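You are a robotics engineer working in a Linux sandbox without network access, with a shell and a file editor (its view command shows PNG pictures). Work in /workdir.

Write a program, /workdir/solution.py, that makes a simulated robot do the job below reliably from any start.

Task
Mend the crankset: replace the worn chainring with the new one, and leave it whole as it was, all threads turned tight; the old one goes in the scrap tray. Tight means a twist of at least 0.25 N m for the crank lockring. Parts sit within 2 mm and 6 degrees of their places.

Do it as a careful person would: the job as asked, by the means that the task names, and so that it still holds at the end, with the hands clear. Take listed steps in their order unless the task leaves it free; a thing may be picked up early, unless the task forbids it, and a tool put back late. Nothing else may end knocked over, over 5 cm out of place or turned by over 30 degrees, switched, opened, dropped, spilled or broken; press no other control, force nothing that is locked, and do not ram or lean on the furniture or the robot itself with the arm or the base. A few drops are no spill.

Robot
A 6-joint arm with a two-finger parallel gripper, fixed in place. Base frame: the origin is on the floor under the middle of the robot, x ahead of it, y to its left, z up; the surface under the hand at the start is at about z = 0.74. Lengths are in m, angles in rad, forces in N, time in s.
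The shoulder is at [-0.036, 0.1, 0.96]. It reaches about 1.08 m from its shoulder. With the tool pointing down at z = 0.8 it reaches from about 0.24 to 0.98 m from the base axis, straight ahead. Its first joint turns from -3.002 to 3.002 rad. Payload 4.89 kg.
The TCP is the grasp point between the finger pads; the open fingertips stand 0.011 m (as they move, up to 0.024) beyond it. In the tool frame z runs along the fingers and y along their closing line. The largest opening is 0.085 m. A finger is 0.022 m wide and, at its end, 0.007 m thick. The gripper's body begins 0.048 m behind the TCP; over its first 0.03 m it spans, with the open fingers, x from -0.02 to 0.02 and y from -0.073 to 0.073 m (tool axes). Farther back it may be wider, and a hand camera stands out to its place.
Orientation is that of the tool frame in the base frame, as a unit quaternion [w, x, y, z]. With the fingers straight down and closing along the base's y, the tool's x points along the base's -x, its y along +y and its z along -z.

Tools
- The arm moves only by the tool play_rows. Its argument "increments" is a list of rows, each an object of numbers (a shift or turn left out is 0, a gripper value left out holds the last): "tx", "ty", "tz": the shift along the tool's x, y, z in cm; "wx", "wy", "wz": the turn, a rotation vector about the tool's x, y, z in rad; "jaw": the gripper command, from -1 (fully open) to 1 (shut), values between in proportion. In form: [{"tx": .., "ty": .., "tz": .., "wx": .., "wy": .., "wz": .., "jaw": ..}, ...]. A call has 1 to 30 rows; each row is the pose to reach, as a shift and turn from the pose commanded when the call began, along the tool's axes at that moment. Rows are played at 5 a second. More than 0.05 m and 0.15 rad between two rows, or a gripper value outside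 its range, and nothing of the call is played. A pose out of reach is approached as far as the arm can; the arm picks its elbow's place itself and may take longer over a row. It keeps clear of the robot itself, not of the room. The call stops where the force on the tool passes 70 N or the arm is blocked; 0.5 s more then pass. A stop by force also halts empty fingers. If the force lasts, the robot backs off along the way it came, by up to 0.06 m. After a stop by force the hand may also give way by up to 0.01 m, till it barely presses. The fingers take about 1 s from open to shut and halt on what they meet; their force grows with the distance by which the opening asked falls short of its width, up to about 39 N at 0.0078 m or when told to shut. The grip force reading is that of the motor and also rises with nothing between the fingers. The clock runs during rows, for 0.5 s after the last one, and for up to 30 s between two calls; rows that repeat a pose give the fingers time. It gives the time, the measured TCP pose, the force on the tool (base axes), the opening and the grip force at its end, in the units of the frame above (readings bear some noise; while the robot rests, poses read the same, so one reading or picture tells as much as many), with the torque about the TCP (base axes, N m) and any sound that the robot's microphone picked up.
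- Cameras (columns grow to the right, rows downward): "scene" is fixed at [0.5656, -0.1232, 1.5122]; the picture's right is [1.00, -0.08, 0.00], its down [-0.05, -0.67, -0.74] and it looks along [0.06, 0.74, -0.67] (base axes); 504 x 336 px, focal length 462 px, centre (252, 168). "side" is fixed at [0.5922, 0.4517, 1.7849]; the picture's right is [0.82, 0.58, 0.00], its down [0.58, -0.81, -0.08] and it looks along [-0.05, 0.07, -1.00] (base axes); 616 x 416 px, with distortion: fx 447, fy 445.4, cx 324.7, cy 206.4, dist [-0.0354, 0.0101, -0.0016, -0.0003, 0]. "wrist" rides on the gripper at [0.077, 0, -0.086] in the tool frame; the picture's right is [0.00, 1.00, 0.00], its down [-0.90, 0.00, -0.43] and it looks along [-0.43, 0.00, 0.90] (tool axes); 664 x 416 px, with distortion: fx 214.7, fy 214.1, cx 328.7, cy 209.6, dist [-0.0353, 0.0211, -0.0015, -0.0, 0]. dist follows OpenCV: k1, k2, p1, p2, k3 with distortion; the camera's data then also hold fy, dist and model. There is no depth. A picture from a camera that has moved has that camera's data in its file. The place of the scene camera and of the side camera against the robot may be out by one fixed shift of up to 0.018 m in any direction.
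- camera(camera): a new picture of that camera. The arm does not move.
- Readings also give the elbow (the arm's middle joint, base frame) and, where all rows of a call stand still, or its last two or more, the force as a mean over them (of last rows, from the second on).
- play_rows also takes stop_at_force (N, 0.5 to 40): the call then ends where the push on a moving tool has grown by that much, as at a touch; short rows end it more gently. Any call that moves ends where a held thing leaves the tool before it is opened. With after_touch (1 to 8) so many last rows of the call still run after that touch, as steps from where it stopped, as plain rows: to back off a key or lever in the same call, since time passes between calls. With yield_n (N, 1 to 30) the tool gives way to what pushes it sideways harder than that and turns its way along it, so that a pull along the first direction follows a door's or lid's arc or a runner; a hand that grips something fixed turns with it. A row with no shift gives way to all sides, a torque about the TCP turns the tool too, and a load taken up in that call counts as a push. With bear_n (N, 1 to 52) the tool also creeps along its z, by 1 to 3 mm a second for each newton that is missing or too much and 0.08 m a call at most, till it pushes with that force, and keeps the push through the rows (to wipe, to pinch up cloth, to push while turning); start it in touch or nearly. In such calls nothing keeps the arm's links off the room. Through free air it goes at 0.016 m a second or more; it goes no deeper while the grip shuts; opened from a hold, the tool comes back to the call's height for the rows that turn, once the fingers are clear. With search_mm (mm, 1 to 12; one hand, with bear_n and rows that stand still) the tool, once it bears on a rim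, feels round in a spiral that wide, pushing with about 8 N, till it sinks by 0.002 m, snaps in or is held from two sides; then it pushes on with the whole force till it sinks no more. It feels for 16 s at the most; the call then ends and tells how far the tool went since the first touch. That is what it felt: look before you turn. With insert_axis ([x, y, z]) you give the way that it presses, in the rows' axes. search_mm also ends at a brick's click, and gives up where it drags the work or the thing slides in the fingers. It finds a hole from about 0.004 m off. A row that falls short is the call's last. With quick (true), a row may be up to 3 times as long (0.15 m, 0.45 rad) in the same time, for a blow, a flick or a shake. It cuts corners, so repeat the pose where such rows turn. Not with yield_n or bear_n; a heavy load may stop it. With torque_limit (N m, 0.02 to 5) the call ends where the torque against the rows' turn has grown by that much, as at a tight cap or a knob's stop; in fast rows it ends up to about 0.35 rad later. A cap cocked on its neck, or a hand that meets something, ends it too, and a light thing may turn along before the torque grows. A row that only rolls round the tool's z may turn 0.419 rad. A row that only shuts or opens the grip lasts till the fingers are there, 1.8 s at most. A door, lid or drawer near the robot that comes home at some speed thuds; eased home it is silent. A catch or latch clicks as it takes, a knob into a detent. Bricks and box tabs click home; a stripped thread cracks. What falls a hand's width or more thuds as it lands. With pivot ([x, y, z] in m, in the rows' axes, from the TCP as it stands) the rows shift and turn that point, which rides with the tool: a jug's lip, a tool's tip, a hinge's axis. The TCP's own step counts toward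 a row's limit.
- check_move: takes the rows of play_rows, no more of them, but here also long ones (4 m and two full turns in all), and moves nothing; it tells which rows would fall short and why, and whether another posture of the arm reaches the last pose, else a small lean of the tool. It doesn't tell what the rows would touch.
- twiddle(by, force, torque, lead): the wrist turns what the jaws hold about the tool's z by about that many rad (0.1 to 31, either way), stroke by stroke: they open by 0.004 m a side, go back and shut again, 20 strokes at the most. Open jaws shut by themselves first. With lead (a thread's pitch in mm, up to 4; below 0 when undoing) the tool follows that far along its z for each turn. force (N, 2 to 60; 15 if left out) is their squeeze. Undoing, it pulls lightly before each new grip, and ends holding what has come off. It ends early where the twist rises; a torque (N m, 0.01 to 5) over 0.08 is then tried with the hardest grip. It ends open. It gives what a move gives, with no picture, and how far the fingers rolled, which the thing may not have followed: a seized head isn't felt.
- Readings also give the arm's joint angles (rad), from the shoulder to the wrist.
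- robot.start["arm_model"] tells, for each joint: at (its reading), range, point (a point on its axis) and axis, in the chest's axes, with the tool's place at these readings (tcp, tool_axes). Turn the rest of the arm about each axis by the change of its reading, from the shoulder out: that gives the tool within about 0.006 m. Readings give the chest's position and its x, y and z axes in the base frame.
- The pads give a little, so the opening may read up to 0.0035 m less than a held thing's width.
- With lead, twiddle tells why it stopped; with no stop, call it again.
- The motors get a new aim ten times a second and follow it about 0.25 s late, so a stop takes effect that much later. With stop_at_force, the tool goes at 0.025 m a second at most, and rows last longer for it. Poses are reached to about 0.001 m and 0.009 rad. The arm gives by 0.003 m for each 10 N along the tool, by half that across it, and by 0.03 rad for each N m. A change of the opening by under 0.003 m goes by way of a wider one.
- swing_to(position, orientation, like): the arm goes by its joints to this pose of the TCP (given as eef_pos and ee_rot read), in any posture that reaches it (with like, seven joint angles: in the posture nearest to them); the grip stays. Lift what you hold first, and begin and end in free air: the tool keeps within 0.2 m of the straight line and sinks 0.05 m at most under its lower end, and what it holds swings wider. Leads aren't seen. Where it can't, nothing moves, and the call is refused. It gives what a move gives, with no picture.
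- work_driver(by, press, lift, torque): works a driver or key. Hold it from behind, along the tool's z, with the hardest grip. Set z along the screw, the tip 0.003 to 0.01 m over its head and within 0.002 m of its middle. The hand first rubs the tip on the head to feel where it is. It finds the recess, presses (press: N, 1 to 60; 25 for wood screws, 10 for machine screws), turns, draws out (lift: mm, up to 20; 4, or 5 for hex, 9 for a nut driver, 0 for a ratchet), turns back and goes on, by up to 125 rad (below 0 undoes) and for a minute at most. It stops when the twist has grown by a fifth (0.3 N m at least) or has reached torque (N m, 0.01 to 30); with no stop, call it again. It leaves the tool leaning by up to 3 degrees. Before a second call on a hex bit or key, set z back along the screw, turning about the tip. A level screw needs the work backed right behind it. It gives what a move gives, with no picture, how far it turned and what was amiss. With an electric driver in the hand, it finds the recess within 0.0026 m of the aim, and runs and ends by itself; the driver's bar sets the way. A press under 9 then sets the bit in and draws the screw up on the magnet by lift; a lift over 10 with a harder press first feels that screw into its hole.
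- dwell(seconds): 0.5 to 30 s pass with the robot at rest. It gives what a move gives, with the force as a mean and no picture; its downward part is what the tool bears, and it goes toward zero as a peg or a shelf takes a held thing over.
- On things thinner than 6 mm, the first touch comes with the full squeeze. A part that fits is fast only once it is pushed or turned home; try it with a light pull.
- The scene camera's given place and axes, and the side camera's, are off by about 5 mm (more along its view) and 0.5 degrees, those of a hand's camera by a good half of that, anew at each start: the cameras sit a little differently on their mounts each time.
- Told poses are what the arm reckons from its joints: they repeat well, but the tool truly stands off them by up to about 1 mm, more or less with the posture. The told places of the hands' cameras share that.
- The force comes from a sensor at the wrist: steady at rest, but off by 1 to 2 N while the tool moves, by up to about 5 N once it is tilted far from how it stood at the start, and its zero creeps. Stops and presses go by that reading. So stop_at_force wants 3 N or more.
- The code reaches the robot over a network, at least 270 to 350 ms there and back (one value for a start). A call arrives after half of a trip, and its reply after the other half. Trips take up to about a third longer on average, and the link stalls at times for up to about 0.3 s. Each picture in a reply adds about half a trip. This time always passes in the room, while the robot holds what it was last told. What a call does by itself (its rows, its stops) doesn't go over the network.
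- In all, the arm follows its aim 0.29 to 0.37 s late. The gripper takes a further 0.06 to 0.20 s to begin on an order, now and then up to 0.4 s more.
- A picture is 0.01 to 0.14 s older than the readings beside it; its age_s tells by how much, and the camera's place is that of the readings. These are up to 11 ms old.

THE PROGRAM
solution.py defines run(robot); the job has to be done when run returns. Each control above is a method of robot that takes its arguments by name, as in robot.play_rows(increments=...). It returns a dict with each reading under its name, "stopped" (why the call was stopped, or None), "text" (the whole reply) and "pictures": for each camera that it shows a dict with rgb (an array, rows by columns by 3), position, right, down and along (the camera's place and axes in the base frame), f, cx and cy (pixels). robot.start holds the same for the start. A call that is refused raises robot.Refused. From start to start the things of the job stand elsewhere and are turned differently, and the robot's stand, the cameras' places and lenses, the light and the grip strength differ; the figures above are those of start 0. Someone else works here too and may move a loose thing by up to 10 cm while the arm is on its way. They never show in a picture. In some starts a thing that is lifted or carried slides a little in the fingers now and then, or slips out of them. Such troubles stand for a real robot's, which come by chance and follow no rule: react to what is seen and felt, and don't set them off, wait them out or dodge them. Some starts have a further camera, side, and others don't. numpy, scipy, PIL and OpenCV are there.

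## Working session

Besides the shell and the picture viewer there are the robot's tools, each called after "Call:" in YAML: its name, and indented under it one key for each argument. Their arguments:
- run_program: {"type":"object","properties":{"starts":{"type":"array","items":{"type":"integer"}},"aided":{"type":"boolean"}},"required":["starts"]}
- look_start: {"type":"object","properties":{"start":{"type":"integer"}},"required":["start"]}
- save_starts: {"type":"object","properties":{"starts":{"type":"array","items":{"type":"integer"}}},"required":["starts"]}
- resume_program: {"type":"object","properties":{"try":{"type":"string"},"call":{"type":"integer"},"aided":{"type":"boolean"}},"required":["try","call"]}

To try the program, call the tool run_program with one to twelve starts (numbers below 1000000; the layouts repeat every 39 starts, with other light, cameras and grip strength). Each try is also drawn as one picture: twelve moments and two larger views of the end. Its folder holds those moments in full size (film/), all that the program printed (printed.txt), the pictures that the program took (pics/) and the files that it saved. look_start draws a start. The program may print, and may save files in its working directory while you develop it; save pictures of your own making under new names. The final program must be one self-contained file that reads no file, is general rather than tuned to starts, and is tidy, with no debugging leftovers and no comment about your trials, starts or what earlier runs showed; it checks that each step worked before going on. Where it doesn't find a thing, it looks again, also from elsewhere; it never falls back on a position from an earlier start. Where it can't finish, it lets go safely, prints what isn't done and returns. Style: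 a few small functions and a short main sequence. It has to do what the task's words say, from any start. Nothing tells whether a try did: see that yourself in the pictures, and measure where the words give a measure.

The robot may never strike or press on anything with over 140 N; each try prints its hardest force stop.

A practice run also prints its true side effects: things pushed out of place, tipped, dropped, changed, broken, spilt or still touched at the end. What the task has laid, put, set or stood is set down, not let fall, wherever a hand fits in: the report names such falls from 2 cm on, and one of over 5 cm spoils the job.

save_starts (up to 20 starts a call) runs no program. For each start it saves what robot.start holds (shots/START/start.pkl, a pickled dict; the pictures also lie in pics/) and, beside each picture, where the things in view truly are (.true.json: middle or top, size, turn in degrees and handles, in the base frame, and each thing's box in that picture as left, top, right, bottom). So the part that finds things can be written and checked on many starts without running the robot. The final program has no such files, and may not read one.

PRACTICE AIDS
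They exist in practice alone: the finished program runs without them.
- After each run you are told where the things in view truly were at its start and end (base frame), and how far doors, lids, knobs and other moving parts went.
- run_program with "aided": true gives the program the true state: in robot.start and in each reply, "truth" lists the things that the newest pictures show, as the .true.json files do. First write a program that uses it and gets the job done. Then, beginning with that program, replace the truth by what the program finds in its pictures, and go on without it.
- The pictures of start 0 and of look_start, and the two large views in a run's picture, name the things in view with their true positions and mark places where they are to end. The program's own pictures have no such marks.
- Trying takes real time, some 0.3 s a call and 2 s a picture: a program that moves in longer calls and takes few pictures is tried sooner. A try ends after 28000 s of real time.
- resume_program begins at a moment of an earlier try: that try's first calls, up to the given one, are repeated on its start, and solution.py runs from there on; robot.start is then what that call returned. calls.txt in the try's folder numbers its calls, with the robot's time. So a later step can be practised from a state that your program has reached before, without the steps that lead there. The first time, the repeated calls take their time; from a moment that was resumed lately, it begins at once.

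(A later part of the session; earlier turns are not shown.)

Call:
run_program:
  starts: [0,22]
  aided: true

```text
start 0: the program ran to its end; ended at 389 s after 240 calls; force stops 0; side effects: none; picture: runs/012_start0/film.png
truly, at the start (base frame, m): new chainring middle [0.822, 0.39, 0.789], turned -30.0 degrees; crank lockring middle [0.58, 0.622, 0.806], turned -45.0 degrees; worn chainring middle [0.58, 0.622, 0.8], turned -45.0 degrees; scrap tray top [0.431, 0.757, 0.744], turned -45.0 degrees; scrap tray middle [0.431, 0.757, 0.755], turned -45.0 degrees
truly, at the end (base frame, m): new chainring middle [0.58, 0.623, 0.8], turned -45.0 degrees; crank lockring middle [0.58, 0.622, 0.806], turned -70.0 degrees; worn chainring middle [0.431, 0.757, 0.746], turned -30.0 degrees; scrap tray top [0.431, 0.757, 0.744], turned -45.0 degrees; scrap tray middle [0.431, 0.757, 0.755], turned -45.0 degrees; ring stand middle [0.822, 0.39, 0.767], turned -30.0 degrees
130 SETBACK #74 the crank lockring is not in the fingers
386 SETBACK #238 the crankset does not look whole
Stopped: the crankset does not look whole. Not done: check crankset

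start 22: the program ran to its end; ended at 431 s after 266 calls; force stops 0; side effects: none; picture: runs/012_start22/film.png
truly, at the start (base frame, m): new chainring middle [0.896, 0.46, 0.789], turned -75.0 degrees; crank lockring middle [0.615, 0.658, 0.806], turned -45.0 degrees; worn chainring middle [0.615, 0.658, 0.8], turned -45.0 degrees; scrap tray top [0.467, 0.792, 0.744], turned -45.0 degrees; left catch middle [0.69, -0.181, 1.078], turned to 0.1 degrees (shut 0.0, open 70.0)
truly, at the end (base frame, m): new chainring middle [0.616, 0.658, 0.8], turned -45.0 degrees; crank lockring middle [0.615, 0.658, 0.806], turned -67.0 degrees; worn chainring middle [0.467, 0.792, 0.746], turned -30.0 degrees; scrap tray top [0.467, 0.792, 0.744], turned -45.0 degrees; scrap tray middle [0.467, 0.792, 0.755], turned -45.0 degrees; ring stand middle [0.897, 0.46, 0.767], turned -75.0 degrees
truly, parts that move: left catch turns from 0 (shut) to 70 (open) degrees: 0.1 at the start, 0.1 to 0.1 on the way, 0.1 at the end
226 SETBACK #144 the new chainring is not in the fingers
428 SETBACK #264 the crankset does not look whole
Stopped: the crankset does not look whole. Not done: check crankset
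```

```bash
cd /workdir; ls; ls runs; cat dev/vis.py
```

```text
dev
pics
runs
shots
solution.py
start0
003_start0
004_start0
005_start0
006_start0
007_start0
008_start0
009_start0
010_start0
011_start0
011_start1
011_start2
011_start22
011_start24
011_start4
011_start7
011_start8
012_start0
012_start22
from dataclasses import dataclass
from itertools import islice

import cv2
import numpy as np
from scipy.optimize import least_squares
from scipy.spatial.transform import Rotation

UP = np.array([0.0, 0.0, 1.0])
BENCH = 0.74              # rough height of the bench, for the first look
SEAT_RISE = 0.060         # middle of the mounted chainring over the bench
LOCKRING_RISE = 0.0065    # middle of the tight lockring over that of the chainring
TRAY_RISE, TRAY_DEPTH = 0.030, 0.026
PITCH = 0.001
STROKE = 5.6              # the wrist's roll in one grip, rad
TIGHT = 0.45              # N m aimed at

# ---------------------------------------------------------------- poses (4 x 4)

def pose(shift=(0, 0, 0), turn=(0, 0, 0)):
    T = np.eye(4)
    T[:3, :3] = Rotation.from_rotvec(np.array(turn, float)).as_matrix()
    T[:3, 3] = shift
    return T


def between(a, b):
    """Shift and rotation vector that lead from pose a to pose b, in a's axes."""
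    T = np.linalg.inv(a) @ b
    return np.r_[T[:3, 3], Rotation.from_matrix(T[:3, :3]).as_rotvec()]


def nudged(T, step):
    return T @ pose(step[:3], step[3:6])


def heading(T):
    return np.arctan2(T[1, 0], T[0, 0])


def tilt(T):
    return np.arccos(min(1.0, abs(T[2, 2])))

# ---------------------------------------------------------------- the parts

def arc(radius, side, wall, count, span=2 * np.pi):
    """Outline rows (x, y, normal x, normal y, foot z, top z); the normals point out of the material."""
    a = ((np.arange(count) + 0.5) / count - 0.5) * span
    way = np.c_[np.cos(a), np.sin(a)]
    return np.c_[radius * way, side * way, np.tile(wall, (count, 1))]


def line(a, b, wall, count):
    """A straight piece of outline with the material on its left."""
    way = np.subtract(b, a) / np.linalg.norm(np.subtract(b, a))
    return np.c_[np.linspace(a, b, count), np.tile([way[1], -way[0], *wall], (count, 1))]


def repeated(times, *pieces):
    """The pieces of outline, evenly repeated round the middle."""
    rows = np.vstack(pieces)
    spins = (pose(turn=UP * 2 * np.pi * k / times)[:2, :2] for k in range(times))
    return np.vstack([np.c_[rows[:, :2] @ spin, rows[:, 2:4] @ spin, rows[:, 4:]] for spin in spins])


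def ramp(value, low, high):
    return np.clip((value - low) / (high - low), 0, 1)


def red(r, g, b):
    ratio = (r - g) / (r + g + 20)
    return ramp(ratio, 0.24, 0.42), ramp(ratio, 0.1, 0.6)


def blue(r, g, b):
    return ramp((b - (r + g) / 2) / (b + 25), 0.22, 0.4), b - (r + g) / 2


def black(r, g, b):
    bright = (np.maximum(r, b) + 3) / (np.percentile(r, 70) + 3)
    return ramp(np.log(bright), -0.3, -1.5), -np.sqrt(bright)


def grey(r, g, b):
    likeness = ramp((r - b) / (r + b + 10), 0.22, 0.08)
    return likeness, likeness


def brown(r, g, b):
    likeness = (1 - grey(r, g, b)[0]) * (1 - red(r, g, b)[0]) * (1 - black(r, g, b)[0] ** 2)
    return likeness, likeness


@dataclass(eq=False)
class Part:
    name: str
    outline: np.ndarray
    thickness: float
    colour: object        # (r, g, b) -> likeness from 0 to 1, and an image for sharp edges
    margin: float         # how far to either side of the outline the contrast holds
    turns: int            # headings worth trying in a quarter turn
    width: float = 0.0    # where the fingers take it


PLATE, COLLAR = (0.0, 0.002), (-0.003, 0.0037)
WINDOWS = repeated(4, arc(0.0299, 1, PLATE, 12, 0.85), arc(0.0539, -1, PLATE, 20, 1.15),
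                   line((0.0293, 0.0174), (0.0404, 0.0303), PLATE, 9),
                   line((0.0404, -0.0303), (0.0293, -0.0174), PLATE, 9))
KNURL = arc(0.0279, 1, COLLAR, 72)
LOCKRING = Part("crank lockring", np.vstack([KNURL, arc(0.0183, -1, COLLAR, 48)]), 0.009, red, 0.004, 1, 0.055)
MOUNTED = Part("crank lockring", np.vstack([KNURL, arc(0.0187, -1, (0.0034, 0.0034), 48)]), 0.009, red, 0.004, 1, 0.055)
WORN = Part("worn chainring", np.vstack([WINDOWS, arc(0.0593, 1, (0.0018, 0.002), 96)]), 0.004, black, 0.0025, 12, 0.060)
NEW = Part("new chainring", WINDOWS, 0.004, blue, 0.003, 12, 0.060)
TRAY = Part("scrap tray", repeated(4, line((0.09, -0.075), (0.09, 0.075), (0, 0), 30)), 0.0, grey, 0.007, 15)
WOOD = Part("bench", None, 0.0, brown, 0.0, 0)
SLOPES = [pose(turn=slope * np.array([np.cos(a), np.sin(a), 0]))
          for slope, count in ((0.2, 6), (0.4, 12), (0.6, 16)) for a in np.arange(count) * 2 * np.pi / count]

# ---------------------------------------------------------------- seeing

def sample(image, uv):
    uv = uv.astype(np.float32)
    return cv2.remap(image, uv[..., 0], uv[..., 1], cv2.INTER_LINEAR, borderMode=cv2.BORDER_REPLICATE)


def camera_pose(picture):
    T = pose(picture["position"])
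    T[:3, :3] = Rotation.from_matrix(np.transpose([picture[k] for k in ("right", "down", "along")])).as_matrix()
    return T


class View:
    """One picture, prepared for finding one part."""

    def __init__(self, picture, camera, part):
        self.picture, self.camera, self.part = picture, camera, part
        rgb = cv2.GaussianBlur(np.asarray(picture["rgb"], np.float32), (0, 0), 0.6)
        self.likeness, self.contrast = (np.float32(i) for i in part.colour(*cv2.split(rgb)))

    def project(self, points):
        p = self.picture
        local = (points - self.camera[:3, 3]) @ self.camera[:3, :3]
        x, y = (np.clip(local[..., i] / np.maximum(local[..., 2], 1e-3), -3, 3) for i in (0, 1))
        k1, k2, p1, p2, k3 = p.get("dist", np.zeros(5))
        r2 = x * x + y * y
        gain = 1 + r2 * (k1 + r2 * (k2 + r2 * k3)) + 2 * (p1 * y + p2 * x)
        return np.stack([p["f"] * (x * gain + p2 * r2) + p["cx"],
                         p.get("fy", p["f"]) * (y * gain + p1 * r2) + p["cy"]], -1)

    def silhouette(self, T):
        """The outline's points and normals in the part's axes: a wall in sight ends at its foot."""
        eye = (np.linalg.inv(T) @ self.camera)[:3, 3]
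        xy, normal, wall = np.hsplit(self.part.outline, 3)
        z = np.where(((eye[:2] - xy) * normal).sum(1) > 0, *wall.T)
        return np.c_[xy, z], np.c_[normal, 0 * z], eye

    def edges(self, T, reach):
        """Outline points for which the picture has an edge within reach pixels, those edges, and their normals."""
        points, normals, _ = self.silhouette(T)
        uv = self.project(points @ T[:3, :3].T + T[:3, 3])
        along = self.project((points + 1e-4 * np.cross(UP, normals)) @ T[:3, :3].T + T[:3, 3]) - uv
        across = along[:, ::-1] * [-1, 1] / (np.linalg.norm(along, axis=1, keepdims=True) + 1e-9)
        steps = np.arange(-reach - 1, reach + 1.01, 0.25)

        def drop(image, gap):
            inner, outer = (sample(image, uv[:, None] + (steps + s)[:, None] * across[:, None]) for s in (-gap, gap))
            return inner - outer

        strength = np.maximum(drop(self.contrast, 0.75), 0) * (drop(self.likeness, 2.0) > 0.3)
        peak = steps[np.argmax(strength * np.exp(-0.3 * (steps / reach) ** 2), 1)]
        weight = strength ** 2 * (abs(steps - peak[:, None]) <= 1)
        offset = weight @ steps / (weight.sum(1) + 1e-12)
        good = (strength.max(1) > 0) & (abs(peak) <= reach)
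        return points[good], (uv + offset[:, None] * across)[good], across[good]

    def misfit(self, T, edges):
        points, uv, across = edges
        return ((self.project(points @ T[:3, :3].T + T[:3, 3]) - uv) * across).sum(1)

    def fit(self, T, level=False):
        """Pull pose T onto the picture's edges; gives the share of the outline that matches, and the pose."""
        hold = np.array([20, 20, 20, 1e4 if level else 3, 1e4 if level else 3, 3 if self.part.turns > 1 else 1e4])
        for reach in (7, 5, 3, 2, 2):
            edges = self.edges(T, reach)
            step = least_squares(lambda s: np.r_[self.misfit(nudged(T, s), edges), hold * s], np.zeros(6),
                                 loss="cauchy", f_scale=reach / 4, x_scale=[1, 1, 1, 30, 30, 30], max_nfev=12).x
            T = nudged(T, step * (hold < 1e4))
        return np.sum(abs(self.misfit(T, edges)) < 0.8) / len(self.part.outline), T

    def scan(self, plane, radius):
        """The best match of the outline on a plane, within radius of its origin: score and pose."""
        part, cell = self.part, self.part.margin * 0.6
        size = int(np.linalg.norm(part.outline[:, :2], axis=1).max() / cell) + 8
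        ticks = np.arange(-int(radius / cell) - size, int(radius / cell) + size + 1) * cell
        flat = sample(self.likeness, self.project(np.dstack(np.meshgrid(ticks, ticks)) @ plane[:3, :2].T + plane[:3, 3]))
        found = []
        for turn in np.arange(part.turns) * np.pi / 2 / part.turns:
            spin = pose(turn=(0, 0, turn))
            points, normals, eye = self.silhouette(plane @ spin)
            points = points - points[:, 2:] * np.clip(eye / eye[2], -2, 2)
            stencil = np.zeros((2 * size + 1,) * 2, np.float32)
            for side in (-1, 1):
                cells = np.rint((points + side * part.margin * normals) @ spin[:2, :3].T / cell).astype(int) + size
                np.add.at(stencil, (cells[:, 1], cells[:, 0]), -side / len(points))
            _, score, _, (col, row) = cv2.minMaxLoc(cv2.matchTemplate(flat, cv2.GaussianBlur(stencil, (0, 0), 0.7), cv2.TM_CCORR))
            found.append((score, plane @ pose((ticks[col + size], ticks[row + size], 0)) @ spin))
        return best(found)

    def search(self, planes, radius, level=False):
        rough = sorted((self.scan(plane, radius) for plane in planes), key=lambda match: -match[0])
        return best(self.fit(T, level) for _, T in rough[:1 + len(rough) // 12])

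    def by_label(self, T):
        """A chainring's pose, turned by quarters so that its lettered spoke lies between -x and -y."""
        along, across = np.meshgrid(np.linspace(0.035, 0.047, 13), np.linspace(-0.003, 0.003, 7))
        patch = np.dstack([across - along, -across - along, 0 * along + 0.003]) / np.sqrt(2)
        shade = np.float32(self.picture["rgb"][..., 0])
        options = [T @ pose(turn=UP * k * np.pi / 2) for k in range(4)]
        return max(options, key=lambda Q: sample(shade, self.project(patch @ Q[:3, :3].T + Q[:3, 3])).std())


def best(matches):
    return max(matches, key=lambda match: match[0])


def calibrate(shots, mount, seat):
    """Fit the camera's mount and the crank's pose to (picture, tool pose) pairs taken at several wrist rolls."""
    views = [(View(picture, None, part), tool, pose(UP * height))
             for picture, tool in shots for part, height in ((WORN, 0), (MOUNTED, LOCKRING_RISE))]

    def adjusted(step):
        return pose((*step[:2], 0), (*step[2:4], 0)) @ mount, seat @ pose(step[4:7], UP * step[7])

    def placed(step):
        camera, crank = adjusted(step)
        for view, tool, offset in views:
            view.camera = tool @ camera
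            yield view, crank @ offset

    def misfit(step, edges):
        return np.concatenate([view.misfit(T, e) for (view, T), e in zip(placed(step), edges)] + [50 * step])

    step = np.zeros(8)
    for reach in (20, 14, 10, 7, 5, 3, 2, 2):
        edges = [view.edges(T, reach) for view, T in placed(step)]
        step = least_squares(misfit, step, args=(edges,), loss="cauchy", f_scale=reach / 4, max_nfev=15).x
    share = np.sum(abs(misfit(step, edges)) < 0.8) / sum(len(view.part.outline) for view, _, _ in views)
    return share, *adjusted(step)
```

```bash
cd /workdir; cat dev/mot.py; cat dev/dbg.py; cat dev/build.sh; cat dev/common.py
```

```text
# ---------------------------------------------------------------- the arm

class Setback(Exception):
    """A step did not work."""


def tip(width):
    """How far the fingertips stand beyond the TCP at an opening."""
    return np.sqrt(0.0571 ** 2 - (width / 2 - 0.0065) ** 2) - 0.0329


def downward(turn, lean=0.0):
    """The tool pointing down, its camera side at a heading, its tip leaning away from that side."""
    return pose(turn=UP * turn) @ pose(turn=(np.pi, 0, 0)) @ pose(turn=(0, -lean, 0))


def facing(point):
    """The heading from a point to the robot: there the wrist's roll is near its middle."""
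    return np.arctan2(-point[1], -point[0])


def raised(T, height):
    return pose(UP * height) @ T


def row(step):
    return dict(zip(("tx", "ty", "tz", "wx", "wy", "wz"), map(float, np.r_[100 * step[:3], step[3:]])))


class Arm:
    def __init__(self, robot):
        self.robot = robot
        self.read(robot.start)
        self.aim = self.tool
        self.mount = np.linalg.inv(self.tool) @ camera_pose(robot.start["pictures"]["wrist"])

    def read(self, reply):
        w, x, y, z = reply["ee_rot"]
        self.tool = pose(reply["eef_pos"], Rotation.from_quat([x, y, z, w]).as_rotvec())
        self.width, self.wrist = reply["grip_width"], reply["joint angles"][-1]
        self.twist = reply["wrist_torque"][2]

    def play(self, steps, **options):
        """Play steps from the commanded pose and keep track of that pose; False if the call was stopped."""
        reply = self.robot.play_rows(increments=[row(step) for step in steps], **options)
        self.read(reply)
        self.aim = self.tool if reply["stopped"] else nudged(self.aim, steps[-1])
        return not reply["stopped"]

    def move(self, target, pace=0.03, **options):
        """Go straight to a pose by pace metres a row; False if stopped on the way."""
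        while True:
            way = between(self.aim, target)
            length = np.linalg.norm(way[:3])
            count = int(max(length / pace, np.linalg.norm(way[3:]) / 0.12)) + 1
            if not self.play(np.linspace(way / count, way, count)[:30], **options):
                return False
            miss = between(self.aim, self.tool)
            self.aim = nudged(self.aim, miss * (1.0 if length > 0.1 or np.linalg.norm(miss[:3]) > 0.002 else 0.4))
            if count <= 30:
                return True

    def creep(self, target, pace=0.003, force=4):
        return self.move(target, pace, stop_at_force=force)

    def roll(self, angle, lead=0.0, pace=0.4, **options):
        count = min(int(abs(angle) / pace) + 1, 30)
        way = np.array([0, 0, lead * angle / (2 * np.pi), 0, 0, angle])
        return self.play(np.linspace(way / count, way, count), **options)

    def grip(self, width):
        self.read(self.robot.play_rows(increments=[{"jaw": float(np.clip(1 - 2 * width / 0.085, -1, 1))}]))

    def holds(self, part):
        return abs(self.width - part.width) < 0.004

    def reaches(self, *targets):
        """Whether all these poses are in reach with a centimetre to spare."""
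        for T in targets:
            further = pose(0.01 * np.r_[T[:2, 3], 0] / np.linalg.norm(T[:2, 3])) @ T
            way = [between(self.aim, Q) for Q in (self.aim @ pose(turn=-UP * self.wrist), further)]
            if "short" in self.robot.check_move(increments=[row(step) for step in way])["text"]:
                return False
        return True

    def picture(self, camera="wrist"):
        return self.robot.camera(camera=camera)["pictures"][camera]

    def view(self, part):
        return View(self.picture(), self.tool @ self.mount, part)

# ---------------------------------------------------------------- finding and carrying

LEANS = np.radians([0, 6, 12, 18, 24, 30])


class Bench:
    """What is known of the bench, and how to find and carry things on it."""

    def __init__(self, robot):
        self.arm = Arm(robot)
        self.fixed_cameras = [name for name in ("side", "scene") if name in robot.start["pictures"]]
        self.seat = pose(UP * (BENCH + SEAT_RISE))
        self.known = {}
        self.held = None      # the part in the fingers
        self.hold = None      # its pose in the tool's axes

    @property
    def top(self):
        return self.seat[2, 3] - SEAT_RISE

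    def clear(self, T):
        """Pose T, raised until the fingers and what they hold pass over everything."""
        sag = 0.068 * np.sin(tilt(T @ self.hold)) if self.held else 0.0
        return raised(T, max(0.0, self.seat[2, 3] + 0.047 + sag - T[2, 3]))

    def travel(self, target):
        """Rise clear, then go over the target."""
        arm = self.arm
        if self.clear(arm.aim)[2, 3] > arm.aim[2, 3] + 0.003:
            arm.creep(self.clear(arm.aim), 0.005, 15)
        if abs(arm.wrist + between(arm.aim, target)[5]) > 2.9 or abs(arm.wrist) > 2:
            arm.roll(-arm.wrist)
        arm.move(self.clear(target), 0.02 if self.held else 0.035)

    def look_at(self, part, point, height, turn=0.0):
        """A view of a point from a camera that much over the crank; beside the held part, if there is one."""
        for lean, back in [(lean, 0) for lean in LEANS[:4]] + [(LEANS[3], back) for back in (0.06, 0.12, 0.2, 0.3)]:
            camera = downward(facing(point) + turn, lean) @ self.arm.mount
            camera[:3, 3] = point + camera[:3, 2] * (self.seat[2, 3] + height - point[2]) / camera[2, 2]
            aside = pose((0, -0.19 if self.held else 0, 0))
            tool = self.clear(pose(-back * np.r_[point[:2], 0]) @ camera @ np.linalg.inv(self.arm.mount) @ aside)
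            if self.arm.reaches(tool):
                self.travel(tool)
                break
        return self.arm.view(part)

    def heights(self, part):
        """The heights at which a part's outline may lie."""
        if part is TRAY:
            return self.top + np.array([TRAY_RISE])
        if part is MOUNTED:
            return self.seat[2, 3] + np.array([0, 0.007, 0.014])
        return self.top + part.thickness / 2 + np.arange(0, 0.075, 0.008)

    def hints(self, part):
        """Places worth a look: where the part was, where the fixed cameras see it, and round about."""
        if part in self.known:
            yield self.known[part][:3, 3], 0.0
        for name in self.fixed_cameras:
            picture = self.arm.picture(name)
            view = View(picture, camera_pose(picture), part)
            T = best(view.scan(pose(UP * z), 1.1) for z in self.heights(part)[::4])[1]
            if 0.3 < np.linalg.norm(T[:2, 3]) < 1.2:
                self.known.setdefault(part, T)
                yield T[:3, 3], 0.0
        middle = self.known.get(part, self.seat)[:3, 3]
        for side in (-1, 1):
            yield pose(turn=UP * 0.2 * side)[:3, :3] @ middle, 0.8 * side

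    def find(self, part):
        """The part's pose, from a close look."""
        if part in self.known:
            found = self.confirm(part, self.known[part])
            if found is not None:
                return found
        for point, turn in self.hints(part):
            view = self.look_at(part, point, 0.22, turn)
            planes = [pose((*point[:2], z)) for z in self.heights(part)]
            share, T = view.search(planes, 0.2)
            if share < 0.6 and part.thickness and part is not MOUNTED:
                share, T = best([(share, T), view.search([p @ s for p in planes[::2] for s in SLOPES], 0.13)])
            found = self.confirm(part, T, turn) if share > 0.25 else None
            if found is not None:
                return found
        raise Setback(f"the {part.name} was not found")

    def confirm(self, part, T, turn=0.0):
        view = self.look_at(part, T[:3, 3], 0.19 if part is TRAY else 0.145, turn)
        share, T = best([view.fit(T), view.search([raised(T, z) for z in (-0.004, 0.004)], 0.02)])
        if share < 0.4:
            return None
        self.known[part] = view.by_label(T) if part in (WORN, NEW) else T
        return self.known[part]

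    def grasps(self, part, T, goal):
        """Tool poses in the part's axes that are in reach here and at the goal, the handiest first."""
        square = facing(T[:3, 3]) - heading(T)
        if part is LOCKRING:
            turns = square + np.radians([0, 90, 45, -45, 22, -22, 68, -68])
        else:
            turns = sorted(np.arange(4) * np.pi / 2, key=lambda turn: -np.cos(turn - square))[:3]
        for turn in turns:
            for lean in LEANS:
                room = (T[2, 3] - self.top - 0.0007 - 0.011 * np.sin(lean)) / np.cos(lean)
                bite = min(room, 0.0038 if part is LOCKRING else 0.007)
                grasp = downward(turn, lean) @ pose(UP * (bite - tip(part.width)))
                if self.arm.reaches(self.clear(T @ grasp), self.clear(self.tool_for(part, goal, np.linalg.inv(grasp)))):
                    yield grasp
                    break

    def tool_for(self, part, goal, hold):
        """The tool pose that brings a part so held to its goal; only the new chainring's heading matters."""
        tool = goal @ np.linalg.inv(hold)
        if part is NEW:
            return tool
        return goal @ pose(turn=UP * (facing(goal[:3, 3]) - heading(tool))) @ np.linalg.inv(hold)

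    def pick(self, part, T, goal, choice):
        arm = self.arm
        options = list(islice(self.grasps(part, T, goal), choice + 1))
        if not options:
            raise Setback(f"the {part.name} is out of reach")
        grasp = options[choice % len(options)]
        ready = T @ pose(UP * 0.022) @ grasp
        self.travel(ready)
        arm.grip(part.width + 0.010)
        arm.creep(ready, 0.005)
        share, T = arm.view(part).fit(T, level=True)
        if share < 0.35:
            raise Setback(f"the {part.name} is no longer there")
        self.known[part] = T
        if not arm.creep(T @ grasp) and between(arm.tool, T @ grasp)[2] > 0.003:
            raise Setback(f"the fingers met something beside the {part.name}")
        arm.grip(0)
        self.held, self.hold = part, np.linalg.inv(arm.tool) @ T
        self.check_hold()

    def check_hold(self):
        self.known[self.held] = self.arm.tool @ self.hold
        if not self.arm.holds(self.held):
            raise Setback(f"the {self.held.name} is not in the fingers")

    def see_hold(self):
        """Measure how the part now lies in the fingers."""
        self.check_hold()
        view, tool = self.arm.view(self.held), self.arm.tool
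        middle = pose(self.hold[:3, 3])
        slides = [np.eye(4)] + [nudged(np.eye(4), side * step) for side in (-1, 1)
                                for step in np.diag([0.006, 0, 0.006, 0, 0.3, 0.15]) if step.any()]
        share, T = best(view.fit(tool @ middle @ slide @ np.linalg.inv(middle) @ self.hold) for slide in slides)
        if share > 0.3:
            self.hold = np.linalg.inv(tool) @ T

    def carry(self, goal, gap):
        """Bring the held part to that far over its goal."""
        self.arm.creep(self.clear(self.arm.aim), 0.004, 15)
        self.see_hold()
        self.travel(self.tool_for(self.held, goal, self.hold))
        self.see_hold()
        self.arm.creep(raised(self.tool_for(self.held, goal, self.hold), gap), 0.005)
        self.see_hold()

    def lower(self, goal, gap):
        """Line the held part up that far over its goal and lower it to a touch; gives how far over it then stands."""
        tool = self.tool_for(self.held, goal, self.hold)
        self.arm.creep(raised(tool, gap), 0.004)
        self.check_hold()
        self.arm.creep(raised(tool, -0.003), 0.002)
        self.see_hold()
        return (self.arm.tool @ self.hold)[2, 3] - goal[2, 3]

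    def let_go(self):
        """Open the fingers a little and draw them back."""
        if self.held:
            self.arm.grip(self.held.width + 0.010)
        self.held = None
        self.arm.creep(self.clear(self.arm.aim), 0.005, 15)
        self.arm.grip(0.085)

    def put_down(self):
        """Lower whatever is in the fingers until it rests, and let go."""
        if self.held and self.arm.width > 0.002:
            self.arm.creep(raised(self.arm.aim, self.top + 0.015 - self.arm.aim[2, 3]))
        self.let_go()

    def bring(self, part, goal, place, arrived):
        """Take a part to its goal, over again until a look shows it there."""
        misses, problem = 0, None
        for _ in range(10):
            if not self.held:
                T = self.find(part)
                if arrived(T):
                    return
            try:
                if not self.held:
                    misses += 1
                    self.pick(part, T, goal(), misses - 1)
                    misses = 0
                place()
                problem = Setback(f"the {part.name} does not stay in its place")
                self.let_go()
            except Setback as setback:
                problem = setback
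                self.put_down()
        raise problem

# ---------------------------------------------------------------- the job

def survey(bench):
    """Find the crank, calibrate the hand's camera on it, and feel its height."""
    arm = bench.arm
    for _ in range(3):
        point = bench.find(MOUNTED)[:3, 3] - UP * LOCKRING_RISE
        view = arm.view(WORN)
        seat = view.search([pose(point + UP * z) for z in np.arange(-0.012, 0.013, 0.004)], 0.015, level=True)[1]
        bench.travel(pose(seat[:3, 3] + UP * 0.047) @ downward(facing(point)))
        shots = []
        for wrist in (0.0, -1.25, -2.5, 1.25, 2.5):
            arm.roll(wrist - arm.wrist)
            arm.read(arm.robot.dwell(seconds=0.5))
            shots.append((arm.picture(), arm.tool))
        share, mount, seat = calibrate(shots, arm.mount, seat)
        if share < 0.45:
            continue
        arm.grip(0.038)
        over = pose(seat[:3, 3] + UP * (0.011 + tip(arm.width))) @ downward(heading(arm.aim))
        arm.creep(raised(over, 0.012))
        if not arm.creep(raised(over, -0.015), 0.001):
            error = arm.tool[2, 3] - over[2, 3]
            arm.mount = pose(-UP * error) @ mount
            bench.seat = View(shots[0][0], shots[0][1] @ arm.mount, WORN).by_label(raised(seat, error))
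            bench.known[WORN] = bench.seat
            return
    raise Setback("the crank could not be measured")


def free_spot(bench):
    """A pose for the lockring on bare wood, near the crank and on the robot's side of it."""
    wish = bench.seat[:3, 3] * (1 - 0.14 / np.linalg.norm(bench.seat[:2, 3]))
    wish[2] = bench.top
    view = bench.look_at(WOOD, wish, 0.2)
    cell = 0.004
    x, y = np.meshgrid(*[np.arange(-0.2, 0.2, cell)] * 2)
    points = wish + np.dstack([x, y, 0 * x])
    wood = cv2.medianBlur(np.uint8(sample(view.likeness, view.project(points)) > 0.5), 3)
    room = cv2.distanceTransform(np.pad(wood, 1), cv2.DIST_L2, 5)[1:-1, 1:-1] * cell
    room = np.minimum(room, np.linalg.norm(points[..., :2] - bench.seat[:2, 3], axis=2) - 0.068)
    merit = np.minimum(room, 0.075) - 0.1 * np.hypot(x, y)
    spot = np.unravel_index(np.argmax(merit), merit.shape)
    if room[spot] < 0.04:
        raise Setback("no free place for the lockring was seen")
    return pose(points[spot] + UP * LOCKRING.thickness / 2)


def grip_lockring(bench, lift, wrist, opening=0.0):
    """Close the fingers on the lockring on its thread, that far over its seat, with the wrist at a given roll."""
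    arm = bench.arm
    middle = pose(bench.seat[:3, 3] + UP * (LOCKRING_RISE + lift - 0.003 + tip(LOCKRING.width)))
    arm.grip(0.066)
    if np.linalg.norm((arm.tool - middle)[:2, 3]) > 0.003:
        bench.travel(middle @ downward(facing(middle[:3, 3])))
    arm.roll(wrist - arm.wrist)
    arm.creep(middle @ downward(heading(arm.aim)), force=8)
    arm.grip(opening)
    if not arm.holds(LOCKRING):
        raise Setback("the fingers did not close on the lockring")


def comes_off(arm):
    """Pull lightly on the gripped lockring; if the thread holds it, relax again."""
    before = arm.tool[2, 3]
    pull = np.array([0, 0, -0.003, 0, 0, 0])
    if not arm.play([pull / 2, pull, pull]) or arm.tool[2, 3] - before > 0.0018:
        return True
    arm.play([-pull])
    return False


def unscrew(bench):
    """Turn the lockring until it is off its thread, and keep hold of it."""
    arm = bench.arm
    for stroke in range(12):
        lift = min(stroke * STROKE / (2 * np.pi) * PITCH, 0.004)
        grip_lockring(bench, lift, STROKE / 2)
        arm.roll(-STROKE, PITCH, torque_limit=1.5)
        if comes_off(arm):
            bench.held, bench.hold = LOCKRING, pose(UP * (tip(LOCKRING.width) - 0.003), (np.pi, 0, 0))
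            return
    raise Setback("the lockring does not come off")


def remove_lockring(bench):
    spot = free_spot(bench)
    unscrew(bench)

    def place():
        bench.carry(spot, 0.012)
        bench.lower(spot, 0.006)

    bench.bring(LOCKRING, lambda: spot, place,
                lambda T: T[2, 3] < bench.top + 0.012 and np.linalg.norm((T - bench.seat)[:2, 3]) > 0.11)


def scrap_worn_chainring(bench):
    def floor():
        return pose(bench.known[TRAY][:3, 3] + UP * (WORN.thickness / 2 - TRAY_DEPTH))

    def place():
        for _ in range(4):
            bench.carry(floor(), TRAY_DEPTH + 0.012)
            if bench.arm.view(TRAY).fit(bench.known[TRAY], level=True)[0] > 0.2 and bench.lower(floor(), 0.016) < 0.014:
                return
            bench.find(TRAY)

    def in_tray(T):
        x, y, z = between(bench.find(TRAY), T)[:3]
        return max(abs(x), abs(y)) < 0.025 and z < 0.008 - TRAY_DEPTH

    bench.bring(WORN, floor, place, in_tray)


def on_splines(bench, T):
    off = between(bench.seat, T)
    return np.linalg.norm(off[:2]) < 0.002 and off[2] < 0.0015 and np.linalg.norm(off[3:]) < np.radians(5)


def fit_new_chainring(bench):
    def place():
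        bench.carry(bench.seat, 0.02)
        gap = 0.016
        for x, y, turn in ((0, 0, 0), (0, 0, 0), (0, 0, 2), (0, 0, -2), (1, 0, 0), (-1, 0, 0), (0, 1, 0), (0, -1, 0)):
            left = bench.lower(bench.seat @ pose((0.0007 * x, 0.0007 * y, 0), UP * np.radians(turn)), gap)
            if left < 0.0013:
                return
            gap = left + 0.003

    bench.bring(NEW, lambda: bench.seat, place, lambda T: on_splines(bench, T))


def start_lockring(bench):
    """Set the lockring on the start of its thread."""
    start = raised(bench.seat, LOCKRING_RISE + 0.004)

    def place():
        bench.carry(start, 0.014)
        for x, y in ((0, 0), (0, 0), (1, 0), (-1, 0), (0, 1), (0, -1)):
            if bench.lower(start @ pose((0.0012 * x, 0.0012 * y, 0)), 0.009) < 0.002:
                return

    def on_thread(T):
        T = bench.arm.view(MOUNTED).fit(T)[1]
        return np.linalg.norm((T - start)[:2, 3]) < 0.004 and T[2, 3] < start[2, 3] + 0.003

    bench.bring(LOCKRING, lambda: start, place, on_thread)


def tighten(bench):
    """Run the lockring down in a light grip, then twist it tight in small steps."""
    arm = bench.arm
    for stroke in range(8):
        lift = max(0.004 - (stroke + 1) * STROKE / (2 * np.pi) * PITCH, 0) + 0.0015
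        grip_lockring(bench, lift, -STROKE / 2, LOCKRING.width - 0.0035)
        arm.play([np.array([0, 0, 0.001, 0, 0, 0])])
        if arm.roll(STROKE, PITCH, 0.3, torque_limit=0.12):
            continue
        grip_lockring(bench, 0.0, -1.0)
        twists = []
        while len(twists) < 25 and max(twists, default=0) < TIGHT:
            arm.roll(0.015)
            twists.append(arm.twist)
        if max(twists) > 0.33:
            arm.grip(0.066)
            bench.let_go()
            return
    raise Setback("the lockring does not tighten")


def check_crankset(bench):
    lockring = bench.find(MOUNTED)
    if abs(lockring[2, 3] - bench.seat[2, 3] - LOCKRING_RISE) > 0.002 or not on_splines(bench, bench.find(NEW)):
        raise Setback("the crankset does not look whole")


def run(robot):
    bench = Bench(robot)
    steps = [survey, remove_lockring, scrap_worn_chainring, fit_new_chainring, start_lockring, tighten, check_crankset]
    while steps:
        try:
            steps[0](bench)
        except (Setback, robot.Refused) as problem:
            print(f"Stopped: {problem}. Not done:", ", ".join(step.__name__.replace("_", " ") for step in steps))
            bench.put_down()
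            return
        steps.pop(0)
    print("The crankset is mended.")


# ======== development logging (not part of the final program)
import pickle as _pk, time as _tm, sys as _sys
np.set_printoptions(precision=1, suppress=True, linewidth=200)
_L = open('log.txt', 'w'); _S = dict(n=0, truth=None, clock=0, shots=[])
def _log(*a, loud=False):
    print('%6.1f' % _S['clock'], *a, file=_L, flush=True)
    if loud: print('%.0f' % _S['clock'], *a)
def _fmt(x):
    if isinstance(x, np.ndarray) and x.shape == (4, 4): return f"<{x[:3,3]*1000} h{np.degrees(heading(x)):.1f} t{np.degrees(x[:2,2])}>"
    if isinstance(x, Part): return 'MOUNTED' if x is MOUNTED else x.name
    if isinstance(x, (tuple, list)): return '(' + ', '.join(_fmt(i) for i in x) + ')'
    if isinstance(x, float): return '%.4f' % x
    if isinstance(x, np.ndarray) and x.shape == (3,): return str(x * 1000)
    return str(x) if isinstance(x, (int, bool, str, np.bool_, type(None))) else '.'
def _true(part):
    for t in _S['truth'] or []:
        if t['name'] == part.name: return f"TRUE {t.get('centre') or t.get('top')} {t.get('yaw')} {t.get('tilt')}"
    return ''
class _R:
    def __init__(s, r): s.r = r; s.start = r.start; s.Refused = r.Refused
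    def __getattr__(s, k):
        def f(**kw):
            r = getattr(s.r, k)(**kw); _S['n'] += 1
            if 'clock' in r: _S['clock'] = r['clock']
            if k == 'camera':
                _S['truth'] = r.get('truth'); b = _S['b']
                _S['shots'].append(dict(pic=r['pictures'][kw['camera']], cam=kw['camera'], tool=b.arm.tool, mount=b.arm.mount, truth=r.get('truth'), seat=b.seat, width=b.arm.width, held=b.held and b.held.name, hold=b.hold, by=[_sys._getframe(i).f_code.co_name for i in range(2, 6)], clock=_S['clock']))
                _log('   #%d shot %d %s' % (_S['n'], len(_S['shots']) - 1, kw['camera']))
            elif k != 'check_move':
                rows = kw.get('increments', [{}])
                extra = {a: v for a, v in r.items() if a not in ('clock','eef_pos','ee_rot','force','wrist_torque','grip_width','grasp_force','stopped','text','truth','pictures','elbow','chest position','chest axes','joint angles','mean force') and not a.startswith(('joints', 'stopped'))}
                _log('   #%d' % _S['n'], len(rows), {a: round(v, 2) for a, v in rows[-1].items() if abs(v) > .015}, '->', r['eef_pos'], 'F', r['force'], 'T', r['wrist_torque'][2], 'w', r['grip_width'], r['grasp_force'], 'j', r['joint angles'][-1], (r['stopped'] or '')[8:60], extra or '')
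                if extra: _log('EXTRA', str(extra)[:100], loud=True)
            return r
        return f
def _wrap(o, name):
    g = o[name] if isinstance(o, dict) else getattr(o, name)
    def f(*a, **k):
        r = g(*a, **k); b = _S['b']; part = next((x for x in a if isinstance(x, Part)), b.held)
        _log(name, _fmt(a[1:]), '=', _fmt(r), *(('hold', _fmt(b.hold), _fmt(b.arm.tool @ b.hold)) if b.held else ()), _true(part) if part else '')
        return r
    f.__name__ = name
    o.__setitem__(name, f) if isinstance(o, dict) else setattr(o, name, f)
for _n in ('find', 'confirm', 'pick', 'see_hold', 'lower'): _wrap(Bench, _n)
for _n in ('search',): _wrap(View, _n)
for _n in ('calibrate', 'survey', 'free_spot', 'comes_off', 'remove_lockring', 'scrap_worn_chainring', 'fit_new_chainring', 'start_lockring', 'tighten', 'on_splines', 'lockring_lift', 'run_down', 'twist_tight'):
    if _n in globals(): _wrap(globals(), _n)
def _sb(self, *a): Exception.__init__(self, *a); 'stay' in a[0] or _log('SETBACK #%d' % _S['n'], *a, loud=True)
Setback.__init__ = _sb
_bi = Bench.__init__
def _init(self, r): _bi(self, r); _S['b'] = self
Bench.__init__ = _init
_run = run
def run(robot):
    try: _run(_R(robot))
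    finally:
        _log('seat', _fmt(_S['b'].seat), 'cpu %.0f' % _tm.process_time())
        _pk.dump(_S['shots'], open('shots.pkl', 'wb'))
cd /workdir/dev; cat vis.py mot.py "$@" > ../solution.py; cat vis.py mot.py > full.py; python3 -c "import ast;ast.parse(open('../solution.py').read())"
import pickle, json, glob, numpy as np, cv2
def load(s):
    d=pickle.load(open(f'/workdir/shots/{s}/start.pkl','rb'))
    t={}
    for f in glob.glob(f'/workdir/shots/{s}/pics/*.true.json'):
        for th in json.load(open(f))['things']:
            if 'centre' in th and 'size' in th: t[th['name']]=th
    return d,t
def project(pic, pts):
    d = np.asarray(pts, float) - pic['position']
    z = d @ pic['along']; x = d @ pic['right'] / z; y = d @ pic['down'] / z
    k1, k2, p1, p2, k3 = pic.get('dist', np.zeros(5))
    r2 = x * x + y * y; g = 1 + r2 * (k1 + r2 * (k2 + r2 * k3))
    u = x * g + 2 * p1 * x * y + p2 * (r2 + 2 * x * x); v = y * g + p1 * (r2 + 2 * y * y) + 2 * p2 * x * y
    return np.stack([pic['f'] * u + pic['cx'], pic.get('fy', pic['f']) * v + pic['cy']], -1)
def top(pic, c, half=0.08, res=0.0002, off=0.0):
    g = np.arange(-half, half + res / 2, res)
    X, Y = np.meshgrid(c[0] + g, c[1] - g)
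    uv = (project(pic, np.stack([X, Y, X * 0 + c[2]], -1)) - off).astype(np.float32)
    return cv2.remap(pic['rgb'], uv[..., 0], uv[..., 1], cv2.INTER_CUBIC)
def pk(f):
    r=pickle.load(open(f,'rb')); return list(r['pictures'].values())[0]
def grid(ims,n,f):
    ims=list(ims); ims+= [ims[0]*0]*(-len(ims)%n)
    cv2.imwrite(f,np.vstack([np.hstack(ims[i:i+n]) for i in range(0,len(ims),n)])[...,::-1])
def ticks(im,res,step=0.01):
    im=im.copy(); c=im.shape[0]//2
    for k in range(-20,21):
        p=int(round(c+k*step/res)); cv2.line(im,(p,c-4),(p,c+4),(0,255,0),1); cv2.line(im,(c-4,p),(c+4,p),(0,255,0),1)
    return im
def draw(v,T,z=3,box=None):
    pts,n,_=v.silhouette(T); uv=v.project(pts@T[:3,:3].T+T[:3,3]); e=v.edges(T,2)
    im=cv2.resize((255*(v.picture['rgb']/255)**.7).astype(np.uint8),None,fx=z,fy=z,interpolation=cv2.INTER_CUBIC)
    for p in uv: cv2.circle(im,tuple(int(round(x)) for x in (p+.5)*z-.5),1,(255,0,255),-1)
    for p in e[1]: cv2.circle(im,tuple(int(round(x)) for x in (p+.5)*z-.5),1,(0,255,0),-1)
    if box:
        c=np.clip((v.project(T[:3,3])*z).astype(int),box,[im.shape[1]-box,im.shape[0]-box]); im=im[c[1]-box:c[1]+box,c[0]-box:c[0]+box]
    return im
np.set_printoptions(precision=2,suppress=True,linewidth=200)
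def tru(r,name): return [t for t in r['truth'] if name in t['name']][0]
```

```bash
cd /workdir; ls runs/012_start0; cat runs/012_start0/printed.txt; wc runs/012_start0/log.txt
```

```text
calls.txt
film
film.png
log.txt
pics
printed.txt
shots.pkl
solution.py
130 SETBACK #74 the crank lockring is not in the fingers
386 SETBACK #238 the crankset does not look whole
Stopped: the crankset does not look whole. Not done: check crankset
  294  5635 31667 runs/012_start0/log.txt
```

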